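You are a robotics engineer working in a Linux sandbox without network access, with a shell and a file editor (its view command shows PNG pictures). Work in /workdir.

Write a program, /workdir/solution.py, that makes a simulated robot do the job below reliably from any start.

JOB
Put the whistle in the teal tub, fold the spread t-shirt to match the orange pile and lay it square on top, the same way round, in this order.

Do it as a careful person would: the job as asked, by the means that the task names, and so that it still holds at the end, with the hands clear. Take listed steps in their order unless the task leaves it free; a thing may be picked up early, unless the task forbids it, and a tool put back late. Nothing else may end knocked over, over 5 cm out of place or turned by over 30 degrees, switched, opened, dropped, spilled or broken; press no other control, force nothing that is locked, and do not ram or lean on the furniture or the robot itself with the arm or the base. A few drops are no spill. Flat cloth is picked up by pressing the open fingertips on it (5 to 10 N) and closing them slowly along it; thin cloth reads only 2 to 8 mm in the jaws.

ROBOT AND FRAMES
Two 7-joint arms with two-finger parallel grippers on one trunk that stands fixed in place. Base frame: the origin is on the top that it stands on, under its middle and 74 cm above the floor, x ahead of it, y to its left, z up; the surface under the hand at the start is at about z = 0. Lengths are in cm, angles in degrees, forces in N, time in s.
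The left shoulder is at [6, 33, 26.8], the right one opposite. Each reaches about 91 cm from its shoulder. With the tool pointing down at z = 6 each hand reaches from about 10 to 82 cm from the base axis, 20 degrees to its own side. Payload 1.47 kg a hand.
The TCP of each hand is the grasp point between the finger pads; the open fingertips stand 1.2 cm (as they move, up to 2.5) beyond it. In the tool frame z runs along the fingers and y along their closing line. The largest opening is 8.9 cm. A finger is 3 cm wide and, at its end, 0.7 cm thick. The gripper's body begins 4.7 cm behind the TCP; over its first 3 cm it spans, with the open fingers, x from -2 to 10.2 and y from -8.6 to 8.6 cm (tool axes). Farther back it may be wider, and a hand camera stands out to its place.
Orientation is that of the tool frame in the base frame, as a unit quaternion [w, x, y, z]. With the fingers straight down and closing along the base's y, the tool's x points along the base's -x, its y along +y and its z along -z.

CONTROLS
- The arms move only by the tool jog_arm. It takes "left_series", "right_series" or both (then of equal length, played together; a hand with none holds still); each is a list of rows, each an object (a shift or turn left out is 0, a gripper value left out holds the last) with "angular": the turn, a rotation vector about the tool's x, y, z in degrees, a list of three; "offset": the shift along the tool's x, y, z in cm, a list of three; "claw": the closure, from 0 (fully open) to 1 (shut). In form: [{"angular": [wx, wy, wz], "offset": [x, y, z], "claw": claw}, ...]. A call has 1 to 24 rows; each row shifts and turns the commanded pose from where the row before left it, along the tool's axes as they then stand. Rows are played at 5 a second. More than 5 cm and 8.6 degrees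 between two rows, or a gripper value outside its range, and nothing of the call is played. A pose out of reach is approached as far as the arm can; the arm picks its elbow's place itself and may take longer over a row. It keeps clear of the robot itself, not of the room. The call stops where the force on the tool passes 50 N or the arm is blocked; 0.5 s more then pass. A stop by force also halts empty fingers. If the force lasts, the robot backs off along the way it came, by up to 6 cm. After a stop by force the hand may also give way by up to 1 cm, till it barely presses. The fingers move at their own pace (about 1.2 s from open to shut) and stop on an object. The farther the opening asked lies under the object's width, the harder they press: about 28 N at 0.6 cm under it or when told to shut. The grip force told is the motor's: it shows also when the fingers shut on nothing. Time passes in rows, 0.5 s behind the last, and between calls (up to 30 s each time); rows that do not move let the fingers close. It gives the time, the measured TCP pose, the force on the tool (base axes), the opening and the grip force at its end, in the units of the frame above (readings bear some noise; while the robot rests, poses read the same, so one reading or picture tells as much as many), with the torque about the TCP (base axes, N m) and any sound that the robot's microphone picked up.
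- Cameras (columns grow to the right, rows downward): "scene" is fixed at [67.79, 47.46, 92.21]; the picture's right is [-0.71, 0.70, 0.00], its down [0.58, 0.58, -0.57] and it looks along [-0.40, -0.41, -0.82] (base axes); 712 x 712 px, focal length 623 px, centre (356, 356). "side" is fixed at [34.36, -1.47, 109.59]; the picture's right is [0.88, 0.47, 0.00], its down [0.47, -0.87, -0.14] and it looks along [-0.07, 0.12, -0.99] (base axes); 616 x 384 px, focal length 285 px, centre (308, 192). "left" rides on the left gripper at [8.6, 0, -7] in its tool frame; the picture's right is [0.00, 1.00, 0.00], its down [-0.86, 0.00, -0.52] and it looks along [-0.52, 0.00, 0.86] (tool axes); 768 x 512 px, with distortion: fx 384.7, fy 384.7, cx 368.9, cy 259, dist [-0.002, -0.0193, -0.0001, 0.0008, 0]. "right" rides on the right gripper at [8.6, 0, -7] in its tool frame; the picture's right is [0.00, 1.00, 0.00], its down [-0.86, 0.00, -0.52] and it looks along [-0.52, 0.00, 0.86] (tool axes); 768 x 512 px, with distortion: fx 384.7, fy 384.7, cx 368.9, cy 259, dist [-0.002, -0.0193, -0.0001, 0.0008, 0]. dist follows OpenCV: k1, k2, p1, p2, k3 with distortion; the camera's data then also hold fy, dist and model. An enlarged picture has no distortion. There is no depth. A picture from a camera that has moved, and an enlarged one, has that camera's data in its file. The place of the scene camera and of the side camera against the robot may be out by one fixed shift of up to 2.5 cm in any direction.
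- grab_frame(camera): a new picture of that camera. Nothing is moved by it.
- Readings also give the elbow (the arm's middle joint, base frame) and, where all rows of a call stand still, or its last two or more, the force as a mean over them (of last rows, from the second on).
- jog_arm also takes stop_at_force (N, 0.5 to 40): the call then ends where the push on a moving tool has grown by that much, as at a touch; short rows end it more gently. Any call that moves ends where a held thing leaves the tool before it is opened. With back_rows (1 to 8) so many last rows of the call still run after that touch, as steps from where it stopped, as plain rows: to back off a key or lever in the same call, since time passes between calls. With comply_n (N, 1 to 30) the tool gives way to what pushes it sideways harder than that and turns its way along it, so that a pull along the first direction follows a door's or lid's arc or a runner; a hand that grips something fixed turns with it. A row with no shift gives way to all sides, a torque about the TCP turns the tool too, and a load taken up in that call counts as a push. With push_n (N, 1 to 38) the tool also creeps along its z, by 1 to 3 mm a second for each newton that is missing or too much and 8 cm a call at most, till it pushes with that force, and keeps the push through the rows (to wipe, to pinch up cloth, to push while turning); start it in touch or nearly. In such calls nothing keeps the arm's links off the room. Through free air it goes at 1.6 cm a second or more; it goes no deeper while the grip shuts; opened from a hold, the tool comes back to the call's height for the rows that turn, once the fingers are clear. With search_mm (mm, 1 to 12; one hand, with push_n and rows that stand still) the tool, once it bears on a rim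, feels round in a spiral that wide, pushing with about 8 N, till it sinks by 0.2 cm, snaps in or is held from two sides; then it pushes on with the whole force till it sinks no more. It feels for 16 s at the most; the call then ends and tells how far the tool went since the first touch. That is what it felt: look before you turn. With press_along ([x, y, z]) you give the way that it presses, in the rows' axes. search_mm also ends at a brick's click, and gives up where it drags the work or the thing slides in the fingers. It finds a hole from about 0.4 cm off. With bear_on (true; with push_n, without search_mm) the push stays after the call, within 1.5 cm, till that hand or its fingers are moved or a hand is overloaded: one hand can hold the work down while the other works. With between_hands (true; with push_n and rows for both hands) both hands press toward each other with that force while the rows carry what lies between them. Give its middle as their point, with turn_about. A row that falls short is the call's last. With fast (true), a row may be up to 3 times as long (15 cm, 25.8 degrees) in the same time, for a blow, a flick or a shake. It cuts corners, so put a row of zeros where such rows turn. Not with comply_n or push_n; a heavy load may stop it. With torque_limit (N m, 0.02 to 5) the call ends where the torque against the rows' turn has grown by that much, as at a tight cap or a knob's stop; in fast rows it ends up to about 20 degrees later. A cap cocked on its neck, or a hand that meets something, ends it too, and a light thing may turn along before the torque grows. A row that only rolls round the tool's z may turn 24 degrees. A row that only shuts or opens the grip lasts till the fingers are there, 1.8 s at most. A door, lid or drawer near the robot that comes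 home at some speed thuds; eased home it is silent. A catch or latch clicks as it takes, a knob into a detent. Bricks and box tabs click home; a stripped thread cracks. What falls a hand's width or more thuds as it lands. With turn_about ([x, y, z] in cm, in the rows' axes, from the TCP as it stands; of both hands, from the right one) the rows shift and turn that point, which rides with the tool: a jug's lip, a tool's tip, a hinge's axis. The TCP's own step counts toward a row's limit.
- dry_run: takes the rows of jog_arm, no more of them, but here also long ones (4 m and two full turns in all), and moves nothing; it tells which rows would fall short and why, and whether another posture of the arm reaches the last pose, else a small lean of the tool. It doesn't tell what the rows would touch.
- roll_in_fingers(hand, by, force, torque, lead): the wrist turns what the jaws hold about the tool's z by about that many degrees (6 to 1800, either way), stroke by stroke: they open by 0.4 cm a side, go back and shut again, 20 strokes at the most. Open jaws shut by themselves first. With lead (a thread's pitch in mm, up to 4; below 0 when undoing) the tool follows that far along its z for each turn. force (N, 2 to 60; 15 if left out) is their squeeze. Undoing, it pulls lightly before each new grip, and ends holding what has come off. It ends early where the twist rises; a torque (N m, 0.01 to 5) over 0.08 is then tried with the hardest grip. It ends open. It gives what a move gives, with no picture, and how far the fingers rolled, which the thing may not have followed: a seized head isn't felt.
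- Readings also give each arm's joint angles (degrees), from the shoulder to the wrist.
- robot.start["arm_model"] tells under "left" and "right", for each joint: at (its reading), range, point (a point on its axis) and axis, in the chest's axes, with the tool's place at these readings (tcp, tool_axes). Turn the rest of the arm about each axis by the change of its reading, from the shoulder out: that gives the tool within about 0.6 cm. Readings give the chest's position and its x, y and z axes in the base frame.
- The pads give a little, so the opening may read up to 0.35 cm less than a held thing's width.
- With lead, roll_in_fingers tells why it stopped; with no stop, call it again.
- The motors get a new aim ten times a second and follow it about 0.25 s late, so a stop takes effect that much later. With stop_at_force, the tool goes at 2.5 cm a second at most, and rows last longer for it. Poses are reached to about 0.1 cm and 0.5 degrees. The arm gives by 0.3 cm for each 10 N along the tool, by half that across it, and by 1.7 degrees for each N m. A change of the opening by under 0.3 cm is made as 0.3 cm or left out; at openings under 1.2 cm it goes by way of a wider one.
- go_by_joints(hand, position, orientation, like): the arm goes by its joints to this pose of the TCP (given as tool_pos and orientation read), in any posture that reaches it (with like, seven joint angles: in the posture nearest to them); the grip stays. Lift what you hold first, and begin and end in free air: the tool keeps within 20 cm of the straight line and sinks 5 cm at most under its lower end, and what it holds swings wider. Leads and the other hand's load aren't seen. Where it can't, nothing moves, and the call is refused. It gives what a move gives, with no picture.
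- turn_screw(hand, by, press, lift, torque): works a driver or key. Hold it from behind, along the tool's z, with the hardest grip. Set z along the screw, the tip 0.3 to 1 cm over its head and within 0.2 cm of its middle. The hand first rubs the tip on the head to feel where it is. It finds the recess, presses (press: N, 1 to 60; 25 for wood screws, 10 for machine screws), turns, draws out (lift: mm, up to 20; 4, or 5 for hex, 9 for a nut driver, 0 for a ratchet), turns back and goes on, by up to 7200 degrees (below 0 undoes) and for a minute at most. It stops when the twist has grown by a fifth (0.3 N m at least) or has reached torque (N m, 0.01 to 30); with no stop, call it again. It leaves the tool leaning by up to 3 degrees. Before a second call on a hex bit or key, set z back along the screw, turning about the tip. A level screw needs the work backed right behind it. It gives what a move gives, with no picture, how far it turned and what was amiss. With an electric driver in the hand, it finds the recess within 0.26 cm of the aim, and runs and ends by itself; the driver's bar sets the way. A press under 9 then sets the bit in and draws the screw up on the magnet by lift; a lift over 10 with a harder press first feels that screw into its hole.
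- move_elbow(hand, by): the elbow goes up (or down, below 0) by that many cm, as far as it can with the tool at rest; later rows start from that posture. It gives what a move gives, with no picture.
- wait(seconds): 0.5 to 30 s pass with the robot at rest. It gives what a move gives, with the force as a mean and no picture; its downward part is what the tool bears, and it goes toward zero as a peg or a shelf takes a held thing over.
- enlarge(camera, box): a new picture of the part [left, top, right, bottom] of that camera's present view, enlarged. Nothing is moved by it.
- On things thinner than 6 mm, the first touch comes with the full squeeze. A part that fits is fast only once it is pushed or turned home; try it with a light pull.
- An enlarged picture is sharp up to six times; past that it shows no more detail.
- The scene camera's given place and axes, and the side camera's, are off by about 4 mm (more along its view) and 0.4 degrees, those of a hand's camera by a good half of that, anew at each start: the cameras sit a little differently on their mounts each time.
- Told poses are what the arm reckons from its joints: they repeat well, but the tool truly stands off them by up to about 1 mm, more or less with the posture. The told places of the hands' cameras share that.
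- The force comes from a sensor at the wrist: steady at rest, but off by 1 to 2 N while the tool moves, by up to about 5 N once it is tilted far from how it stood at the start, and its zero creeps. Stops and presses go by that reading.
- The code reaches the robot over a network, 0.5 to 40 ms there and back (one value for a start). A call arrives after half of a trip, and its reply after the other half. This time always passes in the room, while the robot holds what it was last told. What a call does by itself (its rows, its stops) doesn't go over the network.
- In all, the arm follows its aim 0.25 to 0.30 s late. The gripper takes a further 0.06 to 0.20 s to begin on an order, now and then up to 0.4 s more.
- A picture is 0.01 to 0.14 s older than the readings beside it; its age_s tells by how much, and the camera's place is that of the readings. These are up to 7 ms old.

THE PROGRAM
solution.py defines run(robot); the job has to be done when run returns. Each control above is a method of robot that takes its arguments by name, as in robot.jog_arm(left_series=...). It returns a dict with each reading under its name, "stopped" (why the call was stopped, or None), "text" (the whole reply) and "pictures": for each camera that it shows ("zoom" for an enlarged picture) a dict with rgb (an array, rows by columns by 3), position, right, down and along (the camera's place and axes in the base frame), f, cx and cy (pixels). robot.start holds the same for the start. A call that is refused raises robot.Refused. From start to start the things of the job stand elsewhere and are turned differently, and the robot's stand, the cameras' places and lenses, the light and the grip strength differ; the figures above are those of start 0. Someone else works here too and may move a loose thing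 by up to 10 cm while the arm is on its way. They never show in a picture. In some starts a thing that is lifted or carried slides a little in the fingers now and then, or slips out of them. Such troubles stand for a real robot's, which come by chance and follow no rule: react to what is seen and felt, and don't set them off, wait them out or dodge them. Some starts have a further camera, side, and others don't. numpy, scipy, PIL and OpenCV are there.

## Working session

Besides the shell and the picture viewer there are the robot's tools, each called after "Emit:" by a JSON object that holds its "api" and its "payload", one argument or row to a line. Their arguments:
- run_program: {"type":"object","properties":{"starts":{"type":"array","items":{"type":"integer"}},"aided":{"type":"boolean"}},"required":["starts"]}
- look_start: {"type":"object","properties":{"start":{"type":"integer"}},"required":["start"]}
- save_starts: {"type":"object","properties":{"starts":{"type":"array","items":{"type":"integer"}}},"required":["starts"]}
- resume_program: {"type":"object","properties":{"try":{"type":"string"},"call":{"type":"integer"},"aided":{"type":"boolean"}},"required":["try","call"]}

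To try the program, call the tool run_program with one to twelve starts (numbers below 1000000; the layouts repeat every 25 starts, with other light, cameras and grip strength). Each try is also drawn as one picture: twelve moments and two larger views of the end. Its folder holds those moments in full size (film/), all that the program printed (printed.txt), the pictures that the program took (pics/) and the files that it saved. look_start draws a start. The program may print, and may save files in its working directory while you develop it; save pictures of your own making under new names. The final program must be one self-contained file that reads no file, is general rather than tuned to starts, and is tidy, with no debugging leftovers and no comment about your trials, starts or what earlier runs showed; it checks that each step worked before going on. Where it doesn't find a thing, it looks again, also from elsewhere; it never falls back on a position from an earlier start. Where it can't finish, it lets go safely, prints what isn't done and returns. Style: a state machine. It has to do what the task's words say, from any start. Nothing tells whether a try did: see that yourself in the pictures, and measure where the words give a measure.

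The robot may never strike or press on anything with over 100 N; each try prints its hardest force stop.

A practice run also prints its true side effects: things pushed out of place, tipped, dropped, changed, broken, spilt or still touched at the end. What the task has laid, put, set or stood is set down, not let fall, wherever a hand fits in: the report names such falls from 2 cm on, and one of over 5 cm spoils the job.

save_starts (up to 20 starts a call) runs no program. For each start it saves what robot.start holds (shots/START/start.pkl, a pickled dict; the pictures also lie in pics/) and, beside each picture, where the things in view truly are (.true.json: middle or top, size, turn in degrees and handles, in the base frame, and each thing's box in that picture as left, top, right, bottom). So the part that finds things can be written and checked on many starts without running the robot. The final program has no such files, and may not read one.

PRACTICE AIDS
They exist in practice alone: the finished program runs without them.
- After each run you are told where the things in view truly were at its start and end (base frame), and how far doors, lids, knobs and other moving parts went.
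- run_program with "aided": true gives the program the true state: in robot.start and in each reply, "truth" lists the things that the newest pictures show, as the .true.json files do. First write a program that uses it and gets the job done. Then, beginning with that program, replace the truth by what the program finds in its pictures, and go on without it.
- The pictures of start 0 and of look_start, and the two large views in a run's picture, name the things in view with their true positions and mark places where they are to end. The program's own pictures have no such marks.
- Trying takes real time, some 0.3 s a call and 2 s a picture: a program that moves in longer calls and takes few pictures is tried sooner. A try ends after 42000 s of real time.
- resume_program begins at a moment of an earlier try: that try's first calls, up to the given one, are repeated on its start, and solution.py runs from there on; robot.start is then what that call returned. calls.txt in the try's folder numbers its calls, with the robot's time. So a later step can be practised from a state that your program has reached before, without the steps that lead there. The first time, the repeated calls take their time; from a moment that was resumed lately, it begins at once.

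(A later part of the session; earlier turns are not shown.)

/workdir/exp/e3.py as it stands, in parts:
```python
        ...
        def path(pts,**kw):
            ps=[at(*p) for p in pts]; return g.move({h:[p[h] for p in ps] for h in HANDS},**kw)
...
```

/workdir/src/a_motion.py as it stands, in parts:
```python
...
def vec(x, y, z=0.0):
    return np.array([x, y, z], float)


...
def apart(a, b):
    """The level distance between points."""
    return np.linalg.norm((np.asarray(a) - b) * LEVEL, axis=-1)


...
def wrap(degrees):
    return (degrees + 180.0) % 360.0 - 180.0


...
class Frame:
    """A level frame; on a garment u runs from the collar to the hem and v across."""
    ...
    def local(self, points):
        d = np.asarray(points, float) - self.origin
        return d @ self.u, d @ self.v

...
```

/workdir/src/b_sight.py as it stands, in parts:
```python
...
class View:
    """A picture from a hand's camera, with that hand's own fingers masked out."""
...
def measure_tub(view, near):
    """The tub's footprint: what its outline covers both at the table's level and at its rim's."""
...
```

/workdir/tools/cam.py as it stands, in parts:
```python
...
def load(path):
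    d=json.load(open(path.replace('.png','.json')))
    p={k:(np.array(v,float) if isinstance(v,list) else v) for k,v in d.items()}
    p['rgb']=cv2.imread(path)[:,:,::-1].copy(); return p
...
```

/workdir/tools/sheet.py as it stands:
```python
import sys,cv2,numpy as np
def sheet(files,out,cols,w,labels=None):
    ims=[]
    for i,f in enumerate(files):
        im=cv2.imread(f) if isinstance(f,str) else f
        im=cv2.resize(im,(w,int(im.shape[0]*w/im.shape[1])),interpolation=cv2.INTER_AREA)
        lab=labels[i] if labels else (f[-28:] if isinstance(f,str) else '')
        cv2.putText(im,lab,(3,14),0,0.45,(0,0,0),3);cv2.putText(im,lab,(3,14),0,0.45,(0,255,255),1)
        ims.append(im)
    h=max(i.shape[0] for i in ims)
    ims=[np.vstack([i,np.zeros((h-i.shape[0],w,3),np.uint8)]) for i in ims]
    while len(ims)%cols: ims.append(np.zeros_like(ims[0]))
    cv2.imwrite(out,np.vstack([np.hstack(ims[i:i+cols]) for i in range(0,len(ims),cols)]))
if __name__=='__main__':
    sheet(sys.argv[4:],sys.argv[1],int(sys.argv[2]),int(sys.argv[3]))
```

Emit:
{"api": "run_program", "payload": {
  "starts": [602,604,606,609,611,612,614,617,618,619,621,624]
}}

```text
start 602: the program ran to its end; ended at 183 s after 127 calls; force stops 0; side effects: none; picture: runs/017_start602/film.png
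truly, at the start (base frame, cm): whistle middle [22.9, -32.4, 0.9], turned -12.0 degrees; teal tub top [21.4, 35.6, 0.4], turned 76.0 degrees; orange t-shirt middle [34.1, 0.9, 0.2], its own corners (two of the hem, then the upper outer ends) [[61.3, -15.5, 0.2], [58.7, 20.9, 0.3], [19.5, 27.4, 0.3], [23.3, -27.3, 0.3]], the middle of its top edge [11.7, -0.6, 0.2], 100% lying open; folded orange t-shirt middle [45.5, 45.3, 3.1], turned 91.0 degrees; folded orange t-shirt middle [44.7, 44.8, 1.0], turned 89.0 degrees; teal tub middle [21.4, 35.6, 2.0], turned 76.0 degrees
truly, at the end (base frame, cm): whistle middle [20.3, 35.3, 1.3], turned 82.0 degrees; teal tub top [21.2, 35.7, 0.4], turned 75.0 degrees; orange t-shirt middle [45.5, 45.5, 5.6], its own corners (two of the hem, then the upper outer ends) [[34.9, 38.8, 4.6], [34.7, 49.3, 4.6], [38.0, 44.6, 6.3], [37.4, 46.3, 5.7]], the middle of its top edge [33.8, 46.0, 4.3], 28% lying open; folded orange t-shirt middle [45.5, 45.3, 3.1], turned 91.0 degrees; folded orange t-shirt middle [44.7, 44.8, 1.0], turned 89.0 degrees; teal tub middle [21.2, 35.7, 2.0], turned 75.0 degrees

start 604: the program ran to its end; ended at 130 s after 92 calls; force stops 0; side effects: none; picture: runs/017_start604/film.png
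truly, at the start (base frame, cm): whistle middle [41.5, -20.2, 0.9], turned 170.0 degrees; teal tub top [19.6, 35.3, 0.4], turned 93.0 degrees; orange t-shirt middle [34.1, 0.9, 0.2], its own corners (two of the hem, then the upper outer ends) [[61.3, -15.5, 0.2], [58.7, 20.9, 0.3], [19.5, 27.4, 0.3], [23.3, -27.3, 0.3]], the middle of its top edge [11.7, -0.6, 0.2], 100% lying open; folded orange t-shirt middle [45.5, 45.3, 3.1], turned 91.0 degrees; folded orange t-shirt middle [44.7, 44.8, 1.0], turned 89.0 degrees; teal tub middle [19.6, 35.3, 2.0], turned 93.0 degrees
truly, at the end (base frame, cm): whistle middle [18.1, 35.9, 1.3], turned -73.0 degrees; teal tub top [19.7, 35.3, 0.4], turned 93.0 degrees; orange t-shirt middle [45.4, 46.4, 5.5], its own corners (two of the hem, then the upper outer ends) [[34.2, 39.4, 4.8], [34.5, 51.8, 4.6], [37.9, 43.9, 4.8], [40.3, 42.9, 6.5]], the middle of its top edge [33.8, 47.3, 4.3], 28% lying open; folded orange t-shirt middle [45.6, 45.3, 3.1], turned 91.0 degrees; folded orange t-shirt middle [44.7, 44.8, 1.0], turned 89.0 degrees; teal tub middle [19.7, 35.3, 2.0], turned 93.0 degrees

start 606: the program ran to its end; ended at 148 s after 127 calls; force stops 0; side effects: none; picture: runs/017_start606/film.png
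truly, at the start (base frame, cm): whistle middle [40.4, -38.8, 0.9], turned -112.0 degrees; teal tub top [18.1, 48.2, 0.4], turned 126.0 degrees; orange t-shirt middle [30.1, -4.0, 0.2], its own corners (two of the hem, then the upper outer ends) [[57.3, -20.3, 0.2], [54.7, 16.0, 0.3], [15.5, 22.5, 0.3], [19.4, -32.2, 0.3]], the middle of its top edge [7.8, -5.5, 0.2], 100% lying open; folded orange t-shirt middle [45.5, 45.3, 3.1], turned 91.0 degrees; folded orange t-shirt middle [44.7, 44.8, 1.0], turned 89.0 degrees
truly, at the end (base frame, cm): whistle middle [17.4, 47.1, 2.6], turned 63.0 degrees; teal tub top [17.9, 48.3, 0.4], turned 126.0 degrees; orange t-shirt middle [30.1, -4.0, 0.2], its own corners (two of the hem, then the upper outer ends) [[57.3, -20.3, 0.2], [54.7, 16.0, 0.3], [15.5, 22.5, 0.3], [19.4, -32.2, 0.3]], the middle of its top edge [7.8, -5.5, 0.2], 100% lying open; teal tub middle [17.9, 48.3, 2.0], turned 126.0 degrees; folded orange t-shirt middle [45.5, 45.3, 3.1], turned 91.0 degrees; folded orange t-shirt middle [44.7, 44.8, 1.0], turned 89.0 degrees
Stopped in PUT_IN_TUB: PUT_IN_TUB does not succeed.
Not done: the whistle is not in the tub.
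Not done: the t-shirt does not lie folded on the pile.

start 609: the program ran to its end; ended at 165 s after 115 calls; force stops 0; side effects: none; picture: runs/017_start609/film.png
truly, at the start (base frame, cm): whistle middle [31.8, -31.1, 0.9], turned 133.0 degrees; teal tub top [22.6, 34.9, 0.4], turned 90.0 degrees; orange t-shirt middle [30.0, 2.1, 0.2], its own corners (two of the hem, then the upper outer ends) [[56.4, -15.5, 0.2], [55.5, 21.0, 0.3], [16.7, 29.1, 0.9], [18.0, -25.7, 0.3]], the middle of its top edge [7.6, 1.5, 0.2], 100% lying open; teal tub middle [22.6, 34.9, 2.0], turned 90.0 degrees; folded orange t-shirt middle [45.5, 45.3, 3.1], turned 91.0 degrees; folded orange t-shirt middle [44.7, 44.8, 1.0], turned 89.0 degrees
truly, at the end (base frame, cm): whistle middle [21.1, 37.5, 1.3], turned -69.0 degrees; teal tub top [23.0, 37.4, 0.4], turned 98.0 degrees; orange t-shirt middle [46.1, 45.0, 5.3], its own corners (two of the hem, then the upper outer ends) [[35.8, 37.1, 4.6], [33.7, 52.8, 4.8], [40.4, 40.7, 5.3], [38.8, 45.8, 4.6]], the middle of its top edge [34.1, 45.2, 4.3], 29% lying open; folded orange t-shirt middle [45.6, 45.3, 3.1], turned 91.0 degrees; folded orange t-shirt middle [44.7, 44.8, 1.0], turned 89.0 degrees; teal tub middle [23.0, 37.4, 2.0], turned 98.0 degrees
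Stopped in CHECK_STACK: the t-shirt has not come to lie square.
Not done: the t-shirt does not lie folded on the pile.

start 611: the program ran to its end; ended at 140 s after 93 calls; force stops 0; side effects: none; picture: runs/017_start611/film.png
truly, at the start (base frame, cm): whistle middle [39.0, -24.7, 0.9], turned -64.0 degrees; teal tub top [20.2, 38.9, 0.4], turned 103.0 degrees; orange t-shirt middle [31.1, 0.3, 0.2], its own corners (two of the hem, then the upper outer ends) [[58.6, -15.6, 0.2], [55.3, 20.8, 0.3], [16.0, 26.5, 0.3], [20.9, -28.1, 0.3]], the middle of its top edge [8.8, -1.7, 0.2], 100% lying open; folded orange t-shirt middle [45.5, 45.3, 3.1], turned 91.0 degrees; folded orange t-shirt middle [44.7, 44.8, 1.0], turned 89.0 degrees; teal tub middle [20.2, 38.9, 2.0], turned 103.0 degrees
truly, at the end (base frame, cm): whistle middle [20.3, 38.3, 1.3], turned 172.0 degrees; teal tub top [20.4, 38.9, 0.4], turned 103.0 degrees; orange t-shirt middle [46.0, 45.8, 5.5], its own corners (two of the hem, then the upper outer ends) [[34.9, 40.7, 4.6], [34.8, 50.2, 4.6], [39.9, 43.1, 5.9], [38.9, 46.6, 6.4]], the middle of its top edge [34.4, 45.5, 4.3], 28% lying open; folded orange t-shirt middle [45.6, 45.3, 3.1], turned 91.0 degrees; folded orange t-shirt middle [44.7, 44.8, 1.0], turned 89.0 degrees; teal tub middle [20.4, 38.9, 2.0], turned 103.0 degrees

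start 612: the program ran to its end; ended at 170 s after 113 calls; force stops 0; side effects: none; picture: runs/017_start612/film.png
truly, at the start (base frame, cm): whistle middle [19.2, -30.1, 0.9], turned -56.0 degrees; teal tub top [19.5, 38.6, 0.4], turned 107.0 degrees; orange t-shirt middle [36.8, 1.6, 0.2], its own corners (two of the hem, then the upper outer ends) [[63.7, -15.3, 0.2], [61.8, 21.2, 0.3], [22.8, 28.4, 0.3], [25.5, -26.4, 0.3]], the middle of its top edge [14.4, 0.5, 0.2], 100% lying open; folded orange t-shirt middle [45.5, 45.3, 3.1], turned 91.0 degrees; folded orange t-shirt middle [44.7, 44.8, 1.0], turned 89.0 degrees; teal tub middle [19.5, 38.6, 2.0], turned 107.0 degrees
truly, at the end (base frame, cm): whistle middle [18.5, 37.5, 1.3], turned 114.0 degrees; teal tub top [19.2, 38.6, 0.4], turned 107.0 degrees; orange t-shirt middle [45.4, 45.6, 5.6], its own corners (two of the hem, then the upper outer ends) [[34.3, 36.4, 4.5], [34.2, 51.7, 4.7], [38.8, 43.8, 5.8], [39.3, 42.2, 7.3]], the middle of its top edge [33.9, 45.2, 4.4], 28% lying open; folded orange t-shirt middle [45.6, 45.3, 3.1], turned 91.0 degrees; folded orange t-shirt middle [44.7, 44.8, 1.0], turned 89.0 degrees; teal tub middle [19.2, 38.6, 2.0], turned 107.0 degrees

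start 614: the program ran to its end; ended at 136 s after 95 calls; force stops 0; side effects: none; picture: runs/017_start614/film.png
truly, at the start (base frame, cm): whistle middle [30.9, -31.8, 0.9], turned -123.0 degrees; teal tub top [15.4, 46.4, 0.4], turned 102.0 degrees; orange t-shirt middle [32.8, -0.4, 0.2], its own corners (two of the hem, then the upper outer ends) [[59.8, -17.0, 0.2], [57.6, 19.4, 0.3], [18.5, 26.3, 0.3], [21.8, -28.5, 0.3]], the middle of its top edge [10.4, -1.7, 0.2], 100% lying open; folded orange t-shirt middle [45.5, 45.3, 3.1], turned 91.0 degrees; folded orange t-shirt middle [44.7, 44.8, 1.0], turned 89.0 degrees; teal tub middle [15.4, 46.4, 2.0], turned 102.0 degrees
truly, at the end (base frame, cm): whistle middle [15.3, 45.7, 1.3], turned 117.0 degrees; teal tub top [15.4, 46.4, 0.4], turned 102.0 degrees; orange t-shirt middle [45.2, 45.7, 5.4], its own corners (two of the hem, then the upper outer ends) [[33.3, 39.8, 4.6], [33.7, 53.4, 4.7], [38.9, 48.9, 5.9], [40.6, 47.7, 5.5]], the middle of its top edge [33.8, 44.5, 4.8], 27% lying open; folded orange t-shirt middle [45.6, 45.3, 3.1], turned 91.0 degrees; folded orange t-shirt middle [44.7, 44.8, 1.0], turned 89.0 degrees; teal tub middle [15.4, 46.4, 2.0], turned 102.0 degrees

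start 617: the program ran to its end; ended at 143 s after 93 calls; force stops 0; side effects: none; picture: runs/017_start617/film.png
truly, at the start (base frame, cm): whistle middle [43.6, -24.4, 0.9], turned 88.0 degrees; teal tub top [13.8, 46.8, 0.4], turned 117.0 degrees; orange t-shirt middle [31.9, 7.1, 0.2], its own corners (two of the hem, then the upper outer ends) [[54.4, -15.3, 0.2], [60.6, 20.7, 0.3], [24.0, 36.2, 0.3], [14.8, -17.9, 0.3]], the middle of its top edge [9.8, 10.8, 0.2], 100% lying open; folded orange t-shirt middle [45.5, 55.3, 3.1], turned 91.0 degrees; folded orange t-shirt middle [44.7, 54.8, 1.0], turned 89.0 degrees; teal tub middle [13.8, 46.8, 2.0], turned 117.0 degrees
truly, at the end (base frame, cm): whistle middle [14.4, 46.5, 1.3], turned -161.0 degrees; teal tub top [13.9, 46.9, 0.4], turned 117.0 degrees; orange t-shirt middle [45.7, 55.6, 5.4], its own corners (two of the hem, then the upper outer ends) [[34.4, 50.8, 4.7], [34.6, 59.0, 5.5], [39.9, 52.9, 5.4], [41.4, 51.8, 5.4]], the middle of its top edge [33.9, 55.9, 4.3], 27% lying open; folded orange t-shirt middle [45.5, 55.3, 3.1], turned 91.0 degrees; folded orange t-shirt middle [44.7, 54.8, 1.0], turned 89.0 degrees; teal tub middle [13.9, 46.9, 2.0], turned 117.0 degrees

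start 618: the program ran to its end; ended at 139 s after 94 calls; force stops 0; side effects: none; picture: runs/017_start618/film.png
truly, at the start (base frame, cm): whistle middle [32.4, -18.5, 0.9], turned -122.0 degrees; teal tub top [15.7, 46.0, 0.4], turned 105.0 degrees; orange t-shirt middle [35.1, 9.0, 0.2], its own corners (two of the hem, then the upper outer ends) [[62.8, -6.5, 0.2], [59.1, 29.8, 0.3], [19.7, 35.0, 0.3], [25.3, -19.6, 0.3]], the middle of its top edge [12.8, 6.7, 0.2], 100% lying open; folded orange t-shirt middle [45.5, 55.3, 3.1], turned 91.0 degrees; folded orange t-shirt middle [44.7, 54.8, 1.0], turned 89.0 degrees; teal tub middle [15.7, 46.0, 2.0], turned 105.0 degrees
truly, at the end (base frame, cm): whistle middle [15.3, 45.6, 1.3], turned 21.0 degrees; teal tub top [15.7, 46.5, 0.4], turned 105.0 degrees; orange t-shirt middle [45.5, 55.6, 5.4], its own corners (two of the hem, then the upper outer ends) [[33.7, 48.0, 4.7], [34.5, 60.2, 5.1], [38.9, 53.0, 5.6], [39.9, 52.6, 5.4]], the middle of its top edge [33.8, 56.1, 4.6], 28% lying open; folded orange t-shirt middle [45.6, 55.3, 3.1], turned 91.0 degrees; folded orange t-shirt middle [44.7, 54.8, 1.0], turned 89.0 degrees; teal tub middle [15.7, 46.5, 2.0], turned 105.0 degrees

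start 619: the program ran to its end; ended at 161 s after 114 calls; force stops 0; side effects: none; picture: runs/017_start619/film.png
truly, at the start (base frame, cm): whistle middle [48.3, -39.6, 0.9], turned 171.0 degrees; teal tub top [21.4, 48.5, 0.4], turned 70.0 degrees; orange t-shirt middle [33.4, -0.8, 0.2], its own corners (two of the hem, then the upper outer ends) [[58.9, -19.7, 0.2], [59.8, 16.8, 0.3], [21.4, 27.0, 0.3], [20.0, -27.9, 0.3]], the middle of its top edge [11.0, -0.2, 0.2], 100% lying open; folded orange t-shirt middle [45.5, 45.3, 3.1], turned 91.0 degrees; folded orange t-shirt middle [44.7, 44.8, 1.0], turned 89.0 degrees; teal tub middle [21.4, 48.5, 2.0], turned 70.0 degrees
truly, at the end (base frame, cm): whistle middle [21.6, 49.1, 1.3], turned -106.0 degrees; teal tub top [21.5, 48.6, 0.4], turned 70.0 degrees; orange t-shirt middle [45.6, 45.3, 5.5], its own corners (two of the hem, then the upper outer ends) [[33.8, 37.6, 4.6], [35.0, 49.2, 4.6], [39.7, 48.6, 6.2], [40.4, 48.1, 6.4]], the middle of its top edge [33.8, 45.2, 4.2], 28% lying open; folded orange t-shirt middle [45.5, 45.3, 3.1], turned 91.0 degrees; folded orange t-shirt middle [44.7, 44.8, 1.0], turned 89.0 degrees; teal tub middle [21.5, 48.6, 2.0], turned 70.0 degrees

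start 621: the program ran to its end; ended at 138 s after 93 calls; force stops 0; side effects: none; picture: runs/017_start621/film.png
truly, at the start (base frame, cm): whistle middle [47.5, -23.7, 0.9], turned -59.0 degrees; teal tub top [13.5, 49.6, 0.4], turned 120.0 degrees; orange t-shirt middle [34.6, 6.7, 0.2], its own corners (two of the hem, then the upper outer ends) [[62.1, -9.1, 0.2], [58.8, 27.2, 0.3], [19.5, 32.9, 0.3], [24.5, -21.8, 0.3]], the middle of its top edge [12.3, 4.7, 0.2], 100% lying open; folded orange t-shirt middle [45.5, 55.3, 3.1], turned 91.0 degrees; folded orange t-shirt middle [44.7, 54.8, 1.0], turned 89.0 degrees
truly, at the end (base frame, cm): whistle middle [12.5, 49.6, 1.3], turned -46.0 degrees; teal tub top [13.5, 49.7, 0.4], turned 120.0 degrees; orange t-shirt middle [45.8, 55.8, 5.3], its own corners (two of the hem, then the upper outer ends) [[34.9, 51.2, 4.9], [34.1, 63.0, 4.9], [40.6, 50.1, 5.5], [40.0, 54.9, 5.7]], the middle of its top edge [33.9, 56.2, 4.3], 27% lying open; folded orange t-shirt middle [45.5, 55.3, 3.1], turned 91.0 degrees; folded orange t-shirt middle [44.7, 54.8, 1.0], turned 89.0 degrees; teal tub middle [13.5, 49.7, 2.0], turned 120.0 degrees

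start 624: the program ran to its end; ended at 164 s after 113 calls; force stops 0; side effects: none; picture: runs/017_start624/film.png
truly, at the start (base frame, cm): whistle middle [11.9, -18.5, 0.9], turned -73.0 degrees; teal tub top [13.7, 54.1, 0.4], turned 60.0 degrees; orange t-shirt middle [33.6, 9.0, 0.2], its own corners (two of the hem, then the upper outer ends) [[58.7, -10.3, 0.2], [60.3, 26.1, 0.3], [22.1, 37.0, 0.3], [19.7, -17.8, 0.3]], the middle of its top edge [11.2, 10.0, 0.2], 100% lying open; folded orange t-shirt middle [45.5, 55.3, 3.1], turned 91.0 degrees; folded orange t-shirt middle [44.7, 54.8, 1.0], turned 89.0 degrees; teal tub middle [13.7, 54.1, 2.0], turned 60.0 degrees
truly, at the end (base frame, cm): whistle middle [13.8, 53.5, 1.3], turned 72.0 degrees; teal tub top [13.8, 54.2, 0.4], turned 60.0 degrees; orange t-shirt middle [45.3, 55.7, 5.3], its own corners (two of the hem, then the upper outer ends) [[34.3, 50.7, 4.8], [34.3, 60.4, 4.9], [37.5, 54.9, 4.9], [38.4, 55.8, 5.6]], the middle of its top edge [33.5, 55.5, 4.4], 29% lying open; folded orange t-shirt middle [45.6, 55.3, 3.1], turned 91.0 degrees; folded orange t-shirt middle [44.7, 54.8, 1.0], turned 89.0 degrees; teal tub middle [13.8, 54.2, 2.0], turned 60.0 degrees
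```

```bash
cd /workdir; python3 tools/judge.py 017 602 604 609 611 612 614 617 618 619 621 624 && python3 - <<'E'
import cv2,numpy as np
a=cv2.imread('view/j.png'); h=a.shape[0]//2
cv2.imwrite('view/j.png',np.vstack([a[:264],a[h:h+264]]))
E
awk 'NR>=38 && NR<=72{printf "%s:%s:%s  ",$1,$2,$4}' runs/017_start606/calls.txt; echo; ls runs/017_start606/pics/*.png | xargs -n1 basename | tr '\n' ' '
```

```text
38:54.7:dry_run  39:55.5:jog_arm  40:55.5:grab_frame  41:56.5:jog_arm  42:59.0:jog_arm  43:60.4:jog_arm  44:62.4:jog_arm  45:66.6:go_by_joints  46:66.6:dry_run  47:66.6:grab_frame  48:67.7:jog_arm  49:70.0:jog_arm  50:70.9:jog_arm  51:71.9:jog_arm  52:73.0:jog_arm  53:75.3:go_by_joints  54:75.3:dry_run  55:75.3:grab_frame  56:77.2:jog_arm  57:79.5:jog_arm  58:80.5:jog_arm  59:81.4:jog_arm  60:82.7:jog_arm  61:83.5:go_by_joints  62:83.5:dry_run  63:83.5:grab_frame  64:84.7:jog_arm  65:87.0:jog_arm  66:87.9:jog_arm  67:88.8:jog_arm  68:89.9:jog_arm  69:90.8:go_by_joints  70:90.8:dry_run  71:90.8:grab_frame  72:91.9:jog_arm  
000_left.png 000_right.png 000_scene.png 000_side.png 005_left.png 006_right.png 008_left.png 011_left.png 013_left.png 014_right.png 020_right.png 037_left.png 038_right.png 044_left.png 048_left.png 057_left.png 066_left.png 076_left.png 085_left.png 094_left.png 104_left.png 113_left.png 122_left.png 131_left.png 140_left.png 
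```

View /workdir/view/j.png

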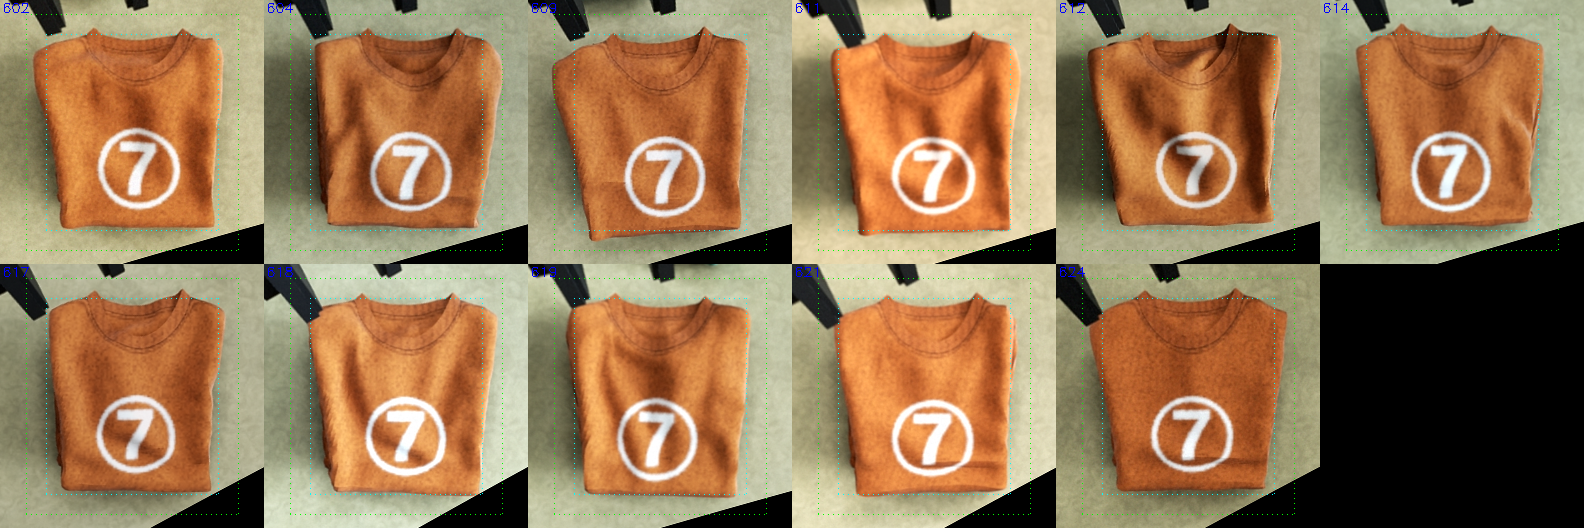

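```bash
cd /workdir && R=runs/017_start606; python3 tools/sheet.py view/a.png 3 512 $R/pics/048_left.png $R/pics/057_left.png $R/pics/066_left.png $R/pics/076_left.png $R/pics/140_left.png $(ls $R/film/* | tail -1); python3 - <<'E'
import json,numpy as np
for n in('048','057','066','076','140'):
    d=json.load(open(f'/workdir/runs/017_start606/pics/{n}_left.json')); print(n,{k:np.round(v,2).tolist() for k,v in d.items() if k in('position','right','along')})
E
grep -v press runs/014_start406/log.txt | grep -E -A3 "PUT_IN_TUB|down t=67" | cut -c1-220;  grep -v press runs/013_start306/log.txt | grep -E "^tub|down t|aimed|close" | cut -c1-200
```

```text
048 {'position': [37.49, 16.19, 21.04], 'right': [-0.57, -0.82, -0.0], 'along': [-0.42, 0.29, -0.86]}
057 {'position': [24.3, 59.53, 21.84], 'right': [0.91, -0.42, -0.06], 'along': [-0.33, -0.62, -0.71]}
066 {'position': [25.6, 57.49, 21.77], 'right': [0.77, -0.64, 0.01], 'along': [-0.45, -0.54, -0.71]}
076 {'position': [24.99, 57.44, 21.84], 'right': [0.77, -0.63, 0.01], 'along': [-0.44, -0.55, -0.71]}
140 {'position': [24.95, 57.66, 21.84], 'right': [0.78, -0.63, 0.01], 'along': [-0.44, -0.55, -0.71]}
[45] PUT_IN_TUB t=61.3 real=432 l [29.8,21.0,14.0] F[-0.2,-0.2,0.1] w2.16 J[-17,-48,44,162,36,62,-28] | r [26.0,-51.9,45.0] F[0.4,0.0,0.1] w0.0 J[-44,-33,0,110,0,104,1]
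tub [17.99, 47.91, 0.0] 125.13 12.47 7.75
!! stopped in row 11 (left hand): the force on the tool changed by as much as was asked; the commanded pose now lies on the row's line, as far along as the tool got []
!! miss 2.02
[50] down t=67.4 real=485 l [18.1,47.9,5.3] F[-0.1,-0.2,0.1] w2.16 J[-86,-30,43,170,26,51,-5]
  aimed [18.12, 48.0, 4.08]
[52] CHECK_TUB t=69.7 real=497 l [19.9,50.2,15.2] F[-0.1,-0.2,0.1] w3.1 J[-87,-41,35,158,20,73,-5] | r [26.0,-51.9,45.0] F[0.2,0.0,0.2] w0.0 J[-44,-33,0,110,0,104,1]
black in tub 8.08
close right (0, 0) [39.92, -40.11, 0.0] 54.12 False
[24] down t=36.1 real=267 r [32.4,20.2,2.9] F[0.1,0.2,0.1] w2.16 J[63,38,1,97,-1,45,90]
  aimed [32.4, 20.2, 3.0]
close left (0, 0) [32.38, 19.82, 0.0] -29.33 False
tub [17.44, 47.59, 0.0] 125.39 12.14 9.83
[45] down t=62.3 real=485 l [17.6,47.6,3.3] F[-1.0,-0.1,2.8] w2.21 J[-87,-26,44,172,27,45,-20]
  aimed [17.58, 47.52, 4.11]
```

View /workdir/view/a.png

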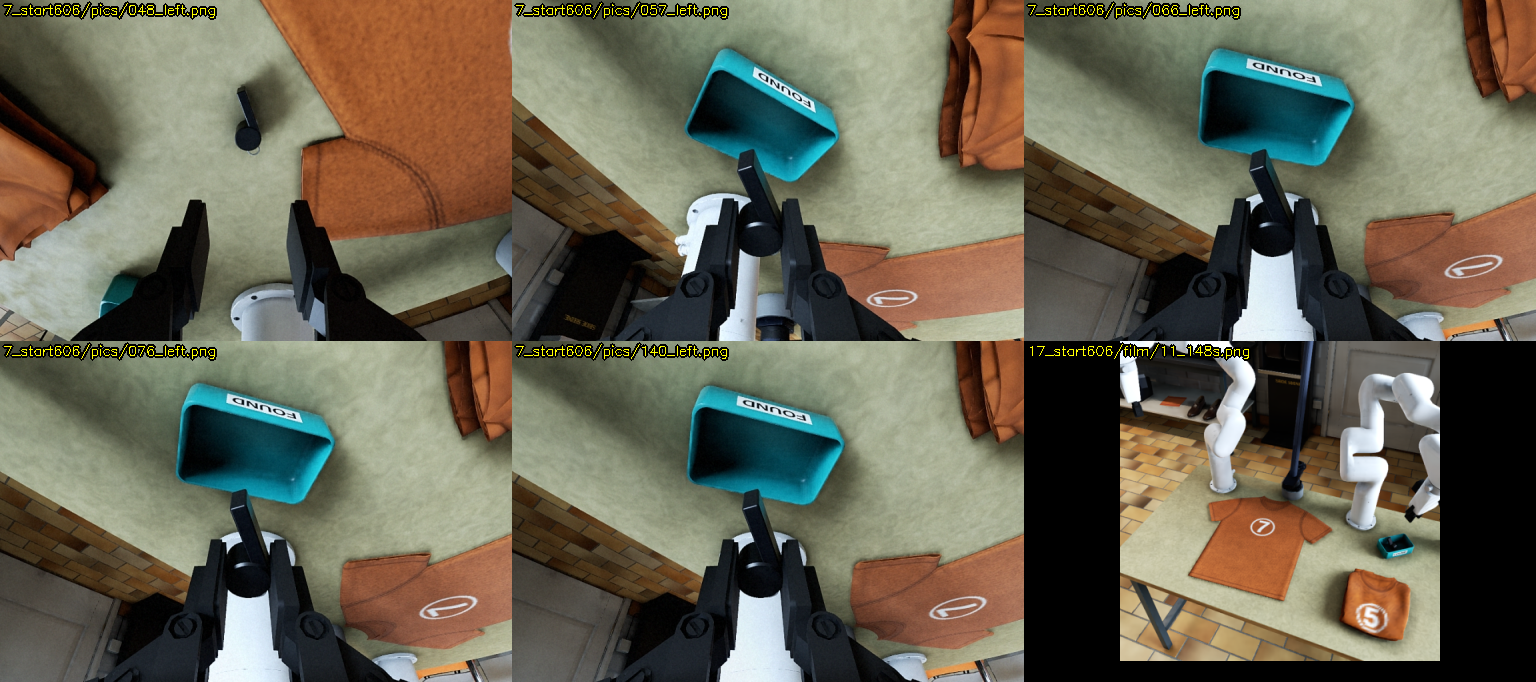

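```bash
cd /workdir && cat > tools/tubm.py <<'E'
import sys,glob,json
__name__='t'
exec(open('/workdir/tools/otest.py').read().split("if __name__")[0])
def true_tub(L):
    for c in ('scene','side','left','right'):
        f=f'/workdir/shots/{L}/pics/000_{c}.true.json'
        if os.path.exists(f):
            d=json.load(open(f))
            for x in (d['things'] if isinstance(d,dict) else d):
                if x['name']=='teal tub': return vec(*x.get('centre',x.get('top'))[:2]),x['yaw']
def cases():
    for d in sorted(glob.glob('/workdir/runs/01[3457]_start*')):
        c,yaw=true_tub(int(d.split('start')[1])%25); h='left' if c[1]>0 else 'right'
        for f in sorted(glob.glob(d+f'/pics/*_{h}.png')):
            p=load(f); pos=np.array(p['position'])
            if pos[2]<30 and apart(pos,c)<18 and '/000_' not in f:
                v=View(p,2.16); hit=pos+v.axes[:,2]*(2-pos[2])/v.axes[2,2]
                if apart(hit,c)<9: yield d[-12:],v,c,yaw,f; break
if len(sys.argv)>1:
    for n,v,c,yaw,f in cases():
        t=measure_tub(v,c); e=Frame(c,yaw).local(t.middle)
        print(n[:3]+n[-3:],*np.round([e[0],e[1],t.length,t.width,wrap(2*(t.frame.degrees-yaw))/2],1),end=' | ')
E
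python3 tools/tubm.py 1
```

```text
013300 -0.0 0.4 11.9 7.5 -1.0 | 013302 -0.0 -0.1 11.8 7.1 -0.0 | 013304 0.1 0.1 12.4 7.6 0.2 | 013305 -0.4 -0.1 12.1 7.7 -0.0 | 013306 -0.1 0.9 12.1 9.7 -0.6 | 013307 -0.2 0.2 12.5 7.6 -0.3 | 013308 0.1 -0.0 11.9 7.3 0.5 | 013309 -0.1 -0.1 12.0 7.3 0.0 | 013310 -0.1 0.2 12.2 7.3 -0.4 | 013311 -0.2 -0.2 12.1 7.6 -0.0 | 013312 0.1 0.3 11.9 7.6 -0.1 | 013316 0.2 0.1 12.2 7.6 1.0 | 014401 -0.3 -0.2 11.8 7.0 -0.7 | 014406 -0.2 0.3 12.5 7.7 -0.9 | 014409 0.0 -0.0 11.8 7.2 0.0 | 014412 -0.2 0.1 12.2 7.4 -0.7 | 014413 0.0 0.5 12.4 7.4 -0.7 | 014414 0.1 -0.2 11.9 7.6 -0.7 | 014416 -0.2 -0.2 11.8 7.5 0.2 | 014418 -0.1 -0.0 12.1 7.5 -0.6 | 014419 -0.0 -0.0 11.9 7.5 0.3 | 014421 -0.1 0.1 11.9 7.7 -0.3 | 014423 -0.2 0.1 12.1 7.5 0.0 | 014424 -0.2 0.0 11.9 7.7 0.6 | 015500 -0.3 0.0 12.1 7.6 -0.4 | 015501 0.1 0.2 12.1 7.2 -0.6 | 015503 -0.2 0.0 12.0 7.5 -0.3 | 015505 0.2 -0.2 12.3 7.6 -0.7 | 015507 -0.1 -0.3 12.1 7.4 -0.6 | 015508 0.3 0.2 12.2 7.5 0.5 | 015510 -0.3 0.1 11.9 7.6 1.0 | 015513 -0.0 0.4 12.1 7.4 -0.2 | 015515 -0.0 0.0 11.7 7.3 -0.4 | 015516 -0.2 0.1 12.3 7.6 0.4 | 015520 0.0 0.2 12.1 7.3 0.4 | 015522 -0.3 -0.0 12.2 7.3 0.0 | 017602 -0.2 0.2 11.9 7.2 -0.5 | 017604 -0.0 0.1 12.3 7.4 0.3 | 017606 -0.2 1.4 12.0 9.7 -0.9 | 017609 0.0 -0.2 12.0 7.4 0.0 | 017611 -0.1 0.3 12.2 7.7 0.5 | 017612 -0.2 0.3 12.1 7.4 -0.3 | 017614 -0.2 -0.1 12.1 7.8 -0.7 | 017617 0.0 0.2 12.0 7.3 -0.4 | 017618 0.2 -0.2 12.1 7.4 0.1 | 017619 -0.0 -0.2 12.0 7.5 0.0 | 017621 -0.2 0.1 12.1 7.6 -0.3 | 017624 0.1 -0.1 11.8 7.6 0.6 | 
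```

```bash
cd /workdir && ls && wc -l src/*.py
```

```text
__pycache__
exp
final_017.py
pics
runs
shots
solution.py
src
src_014
src_015
start0
tools
view
  305 src/a_motion.py
  342 src/b_sight.py
  624 src/c_job.py
   64 src/z_dbg.py
 1335 total
```

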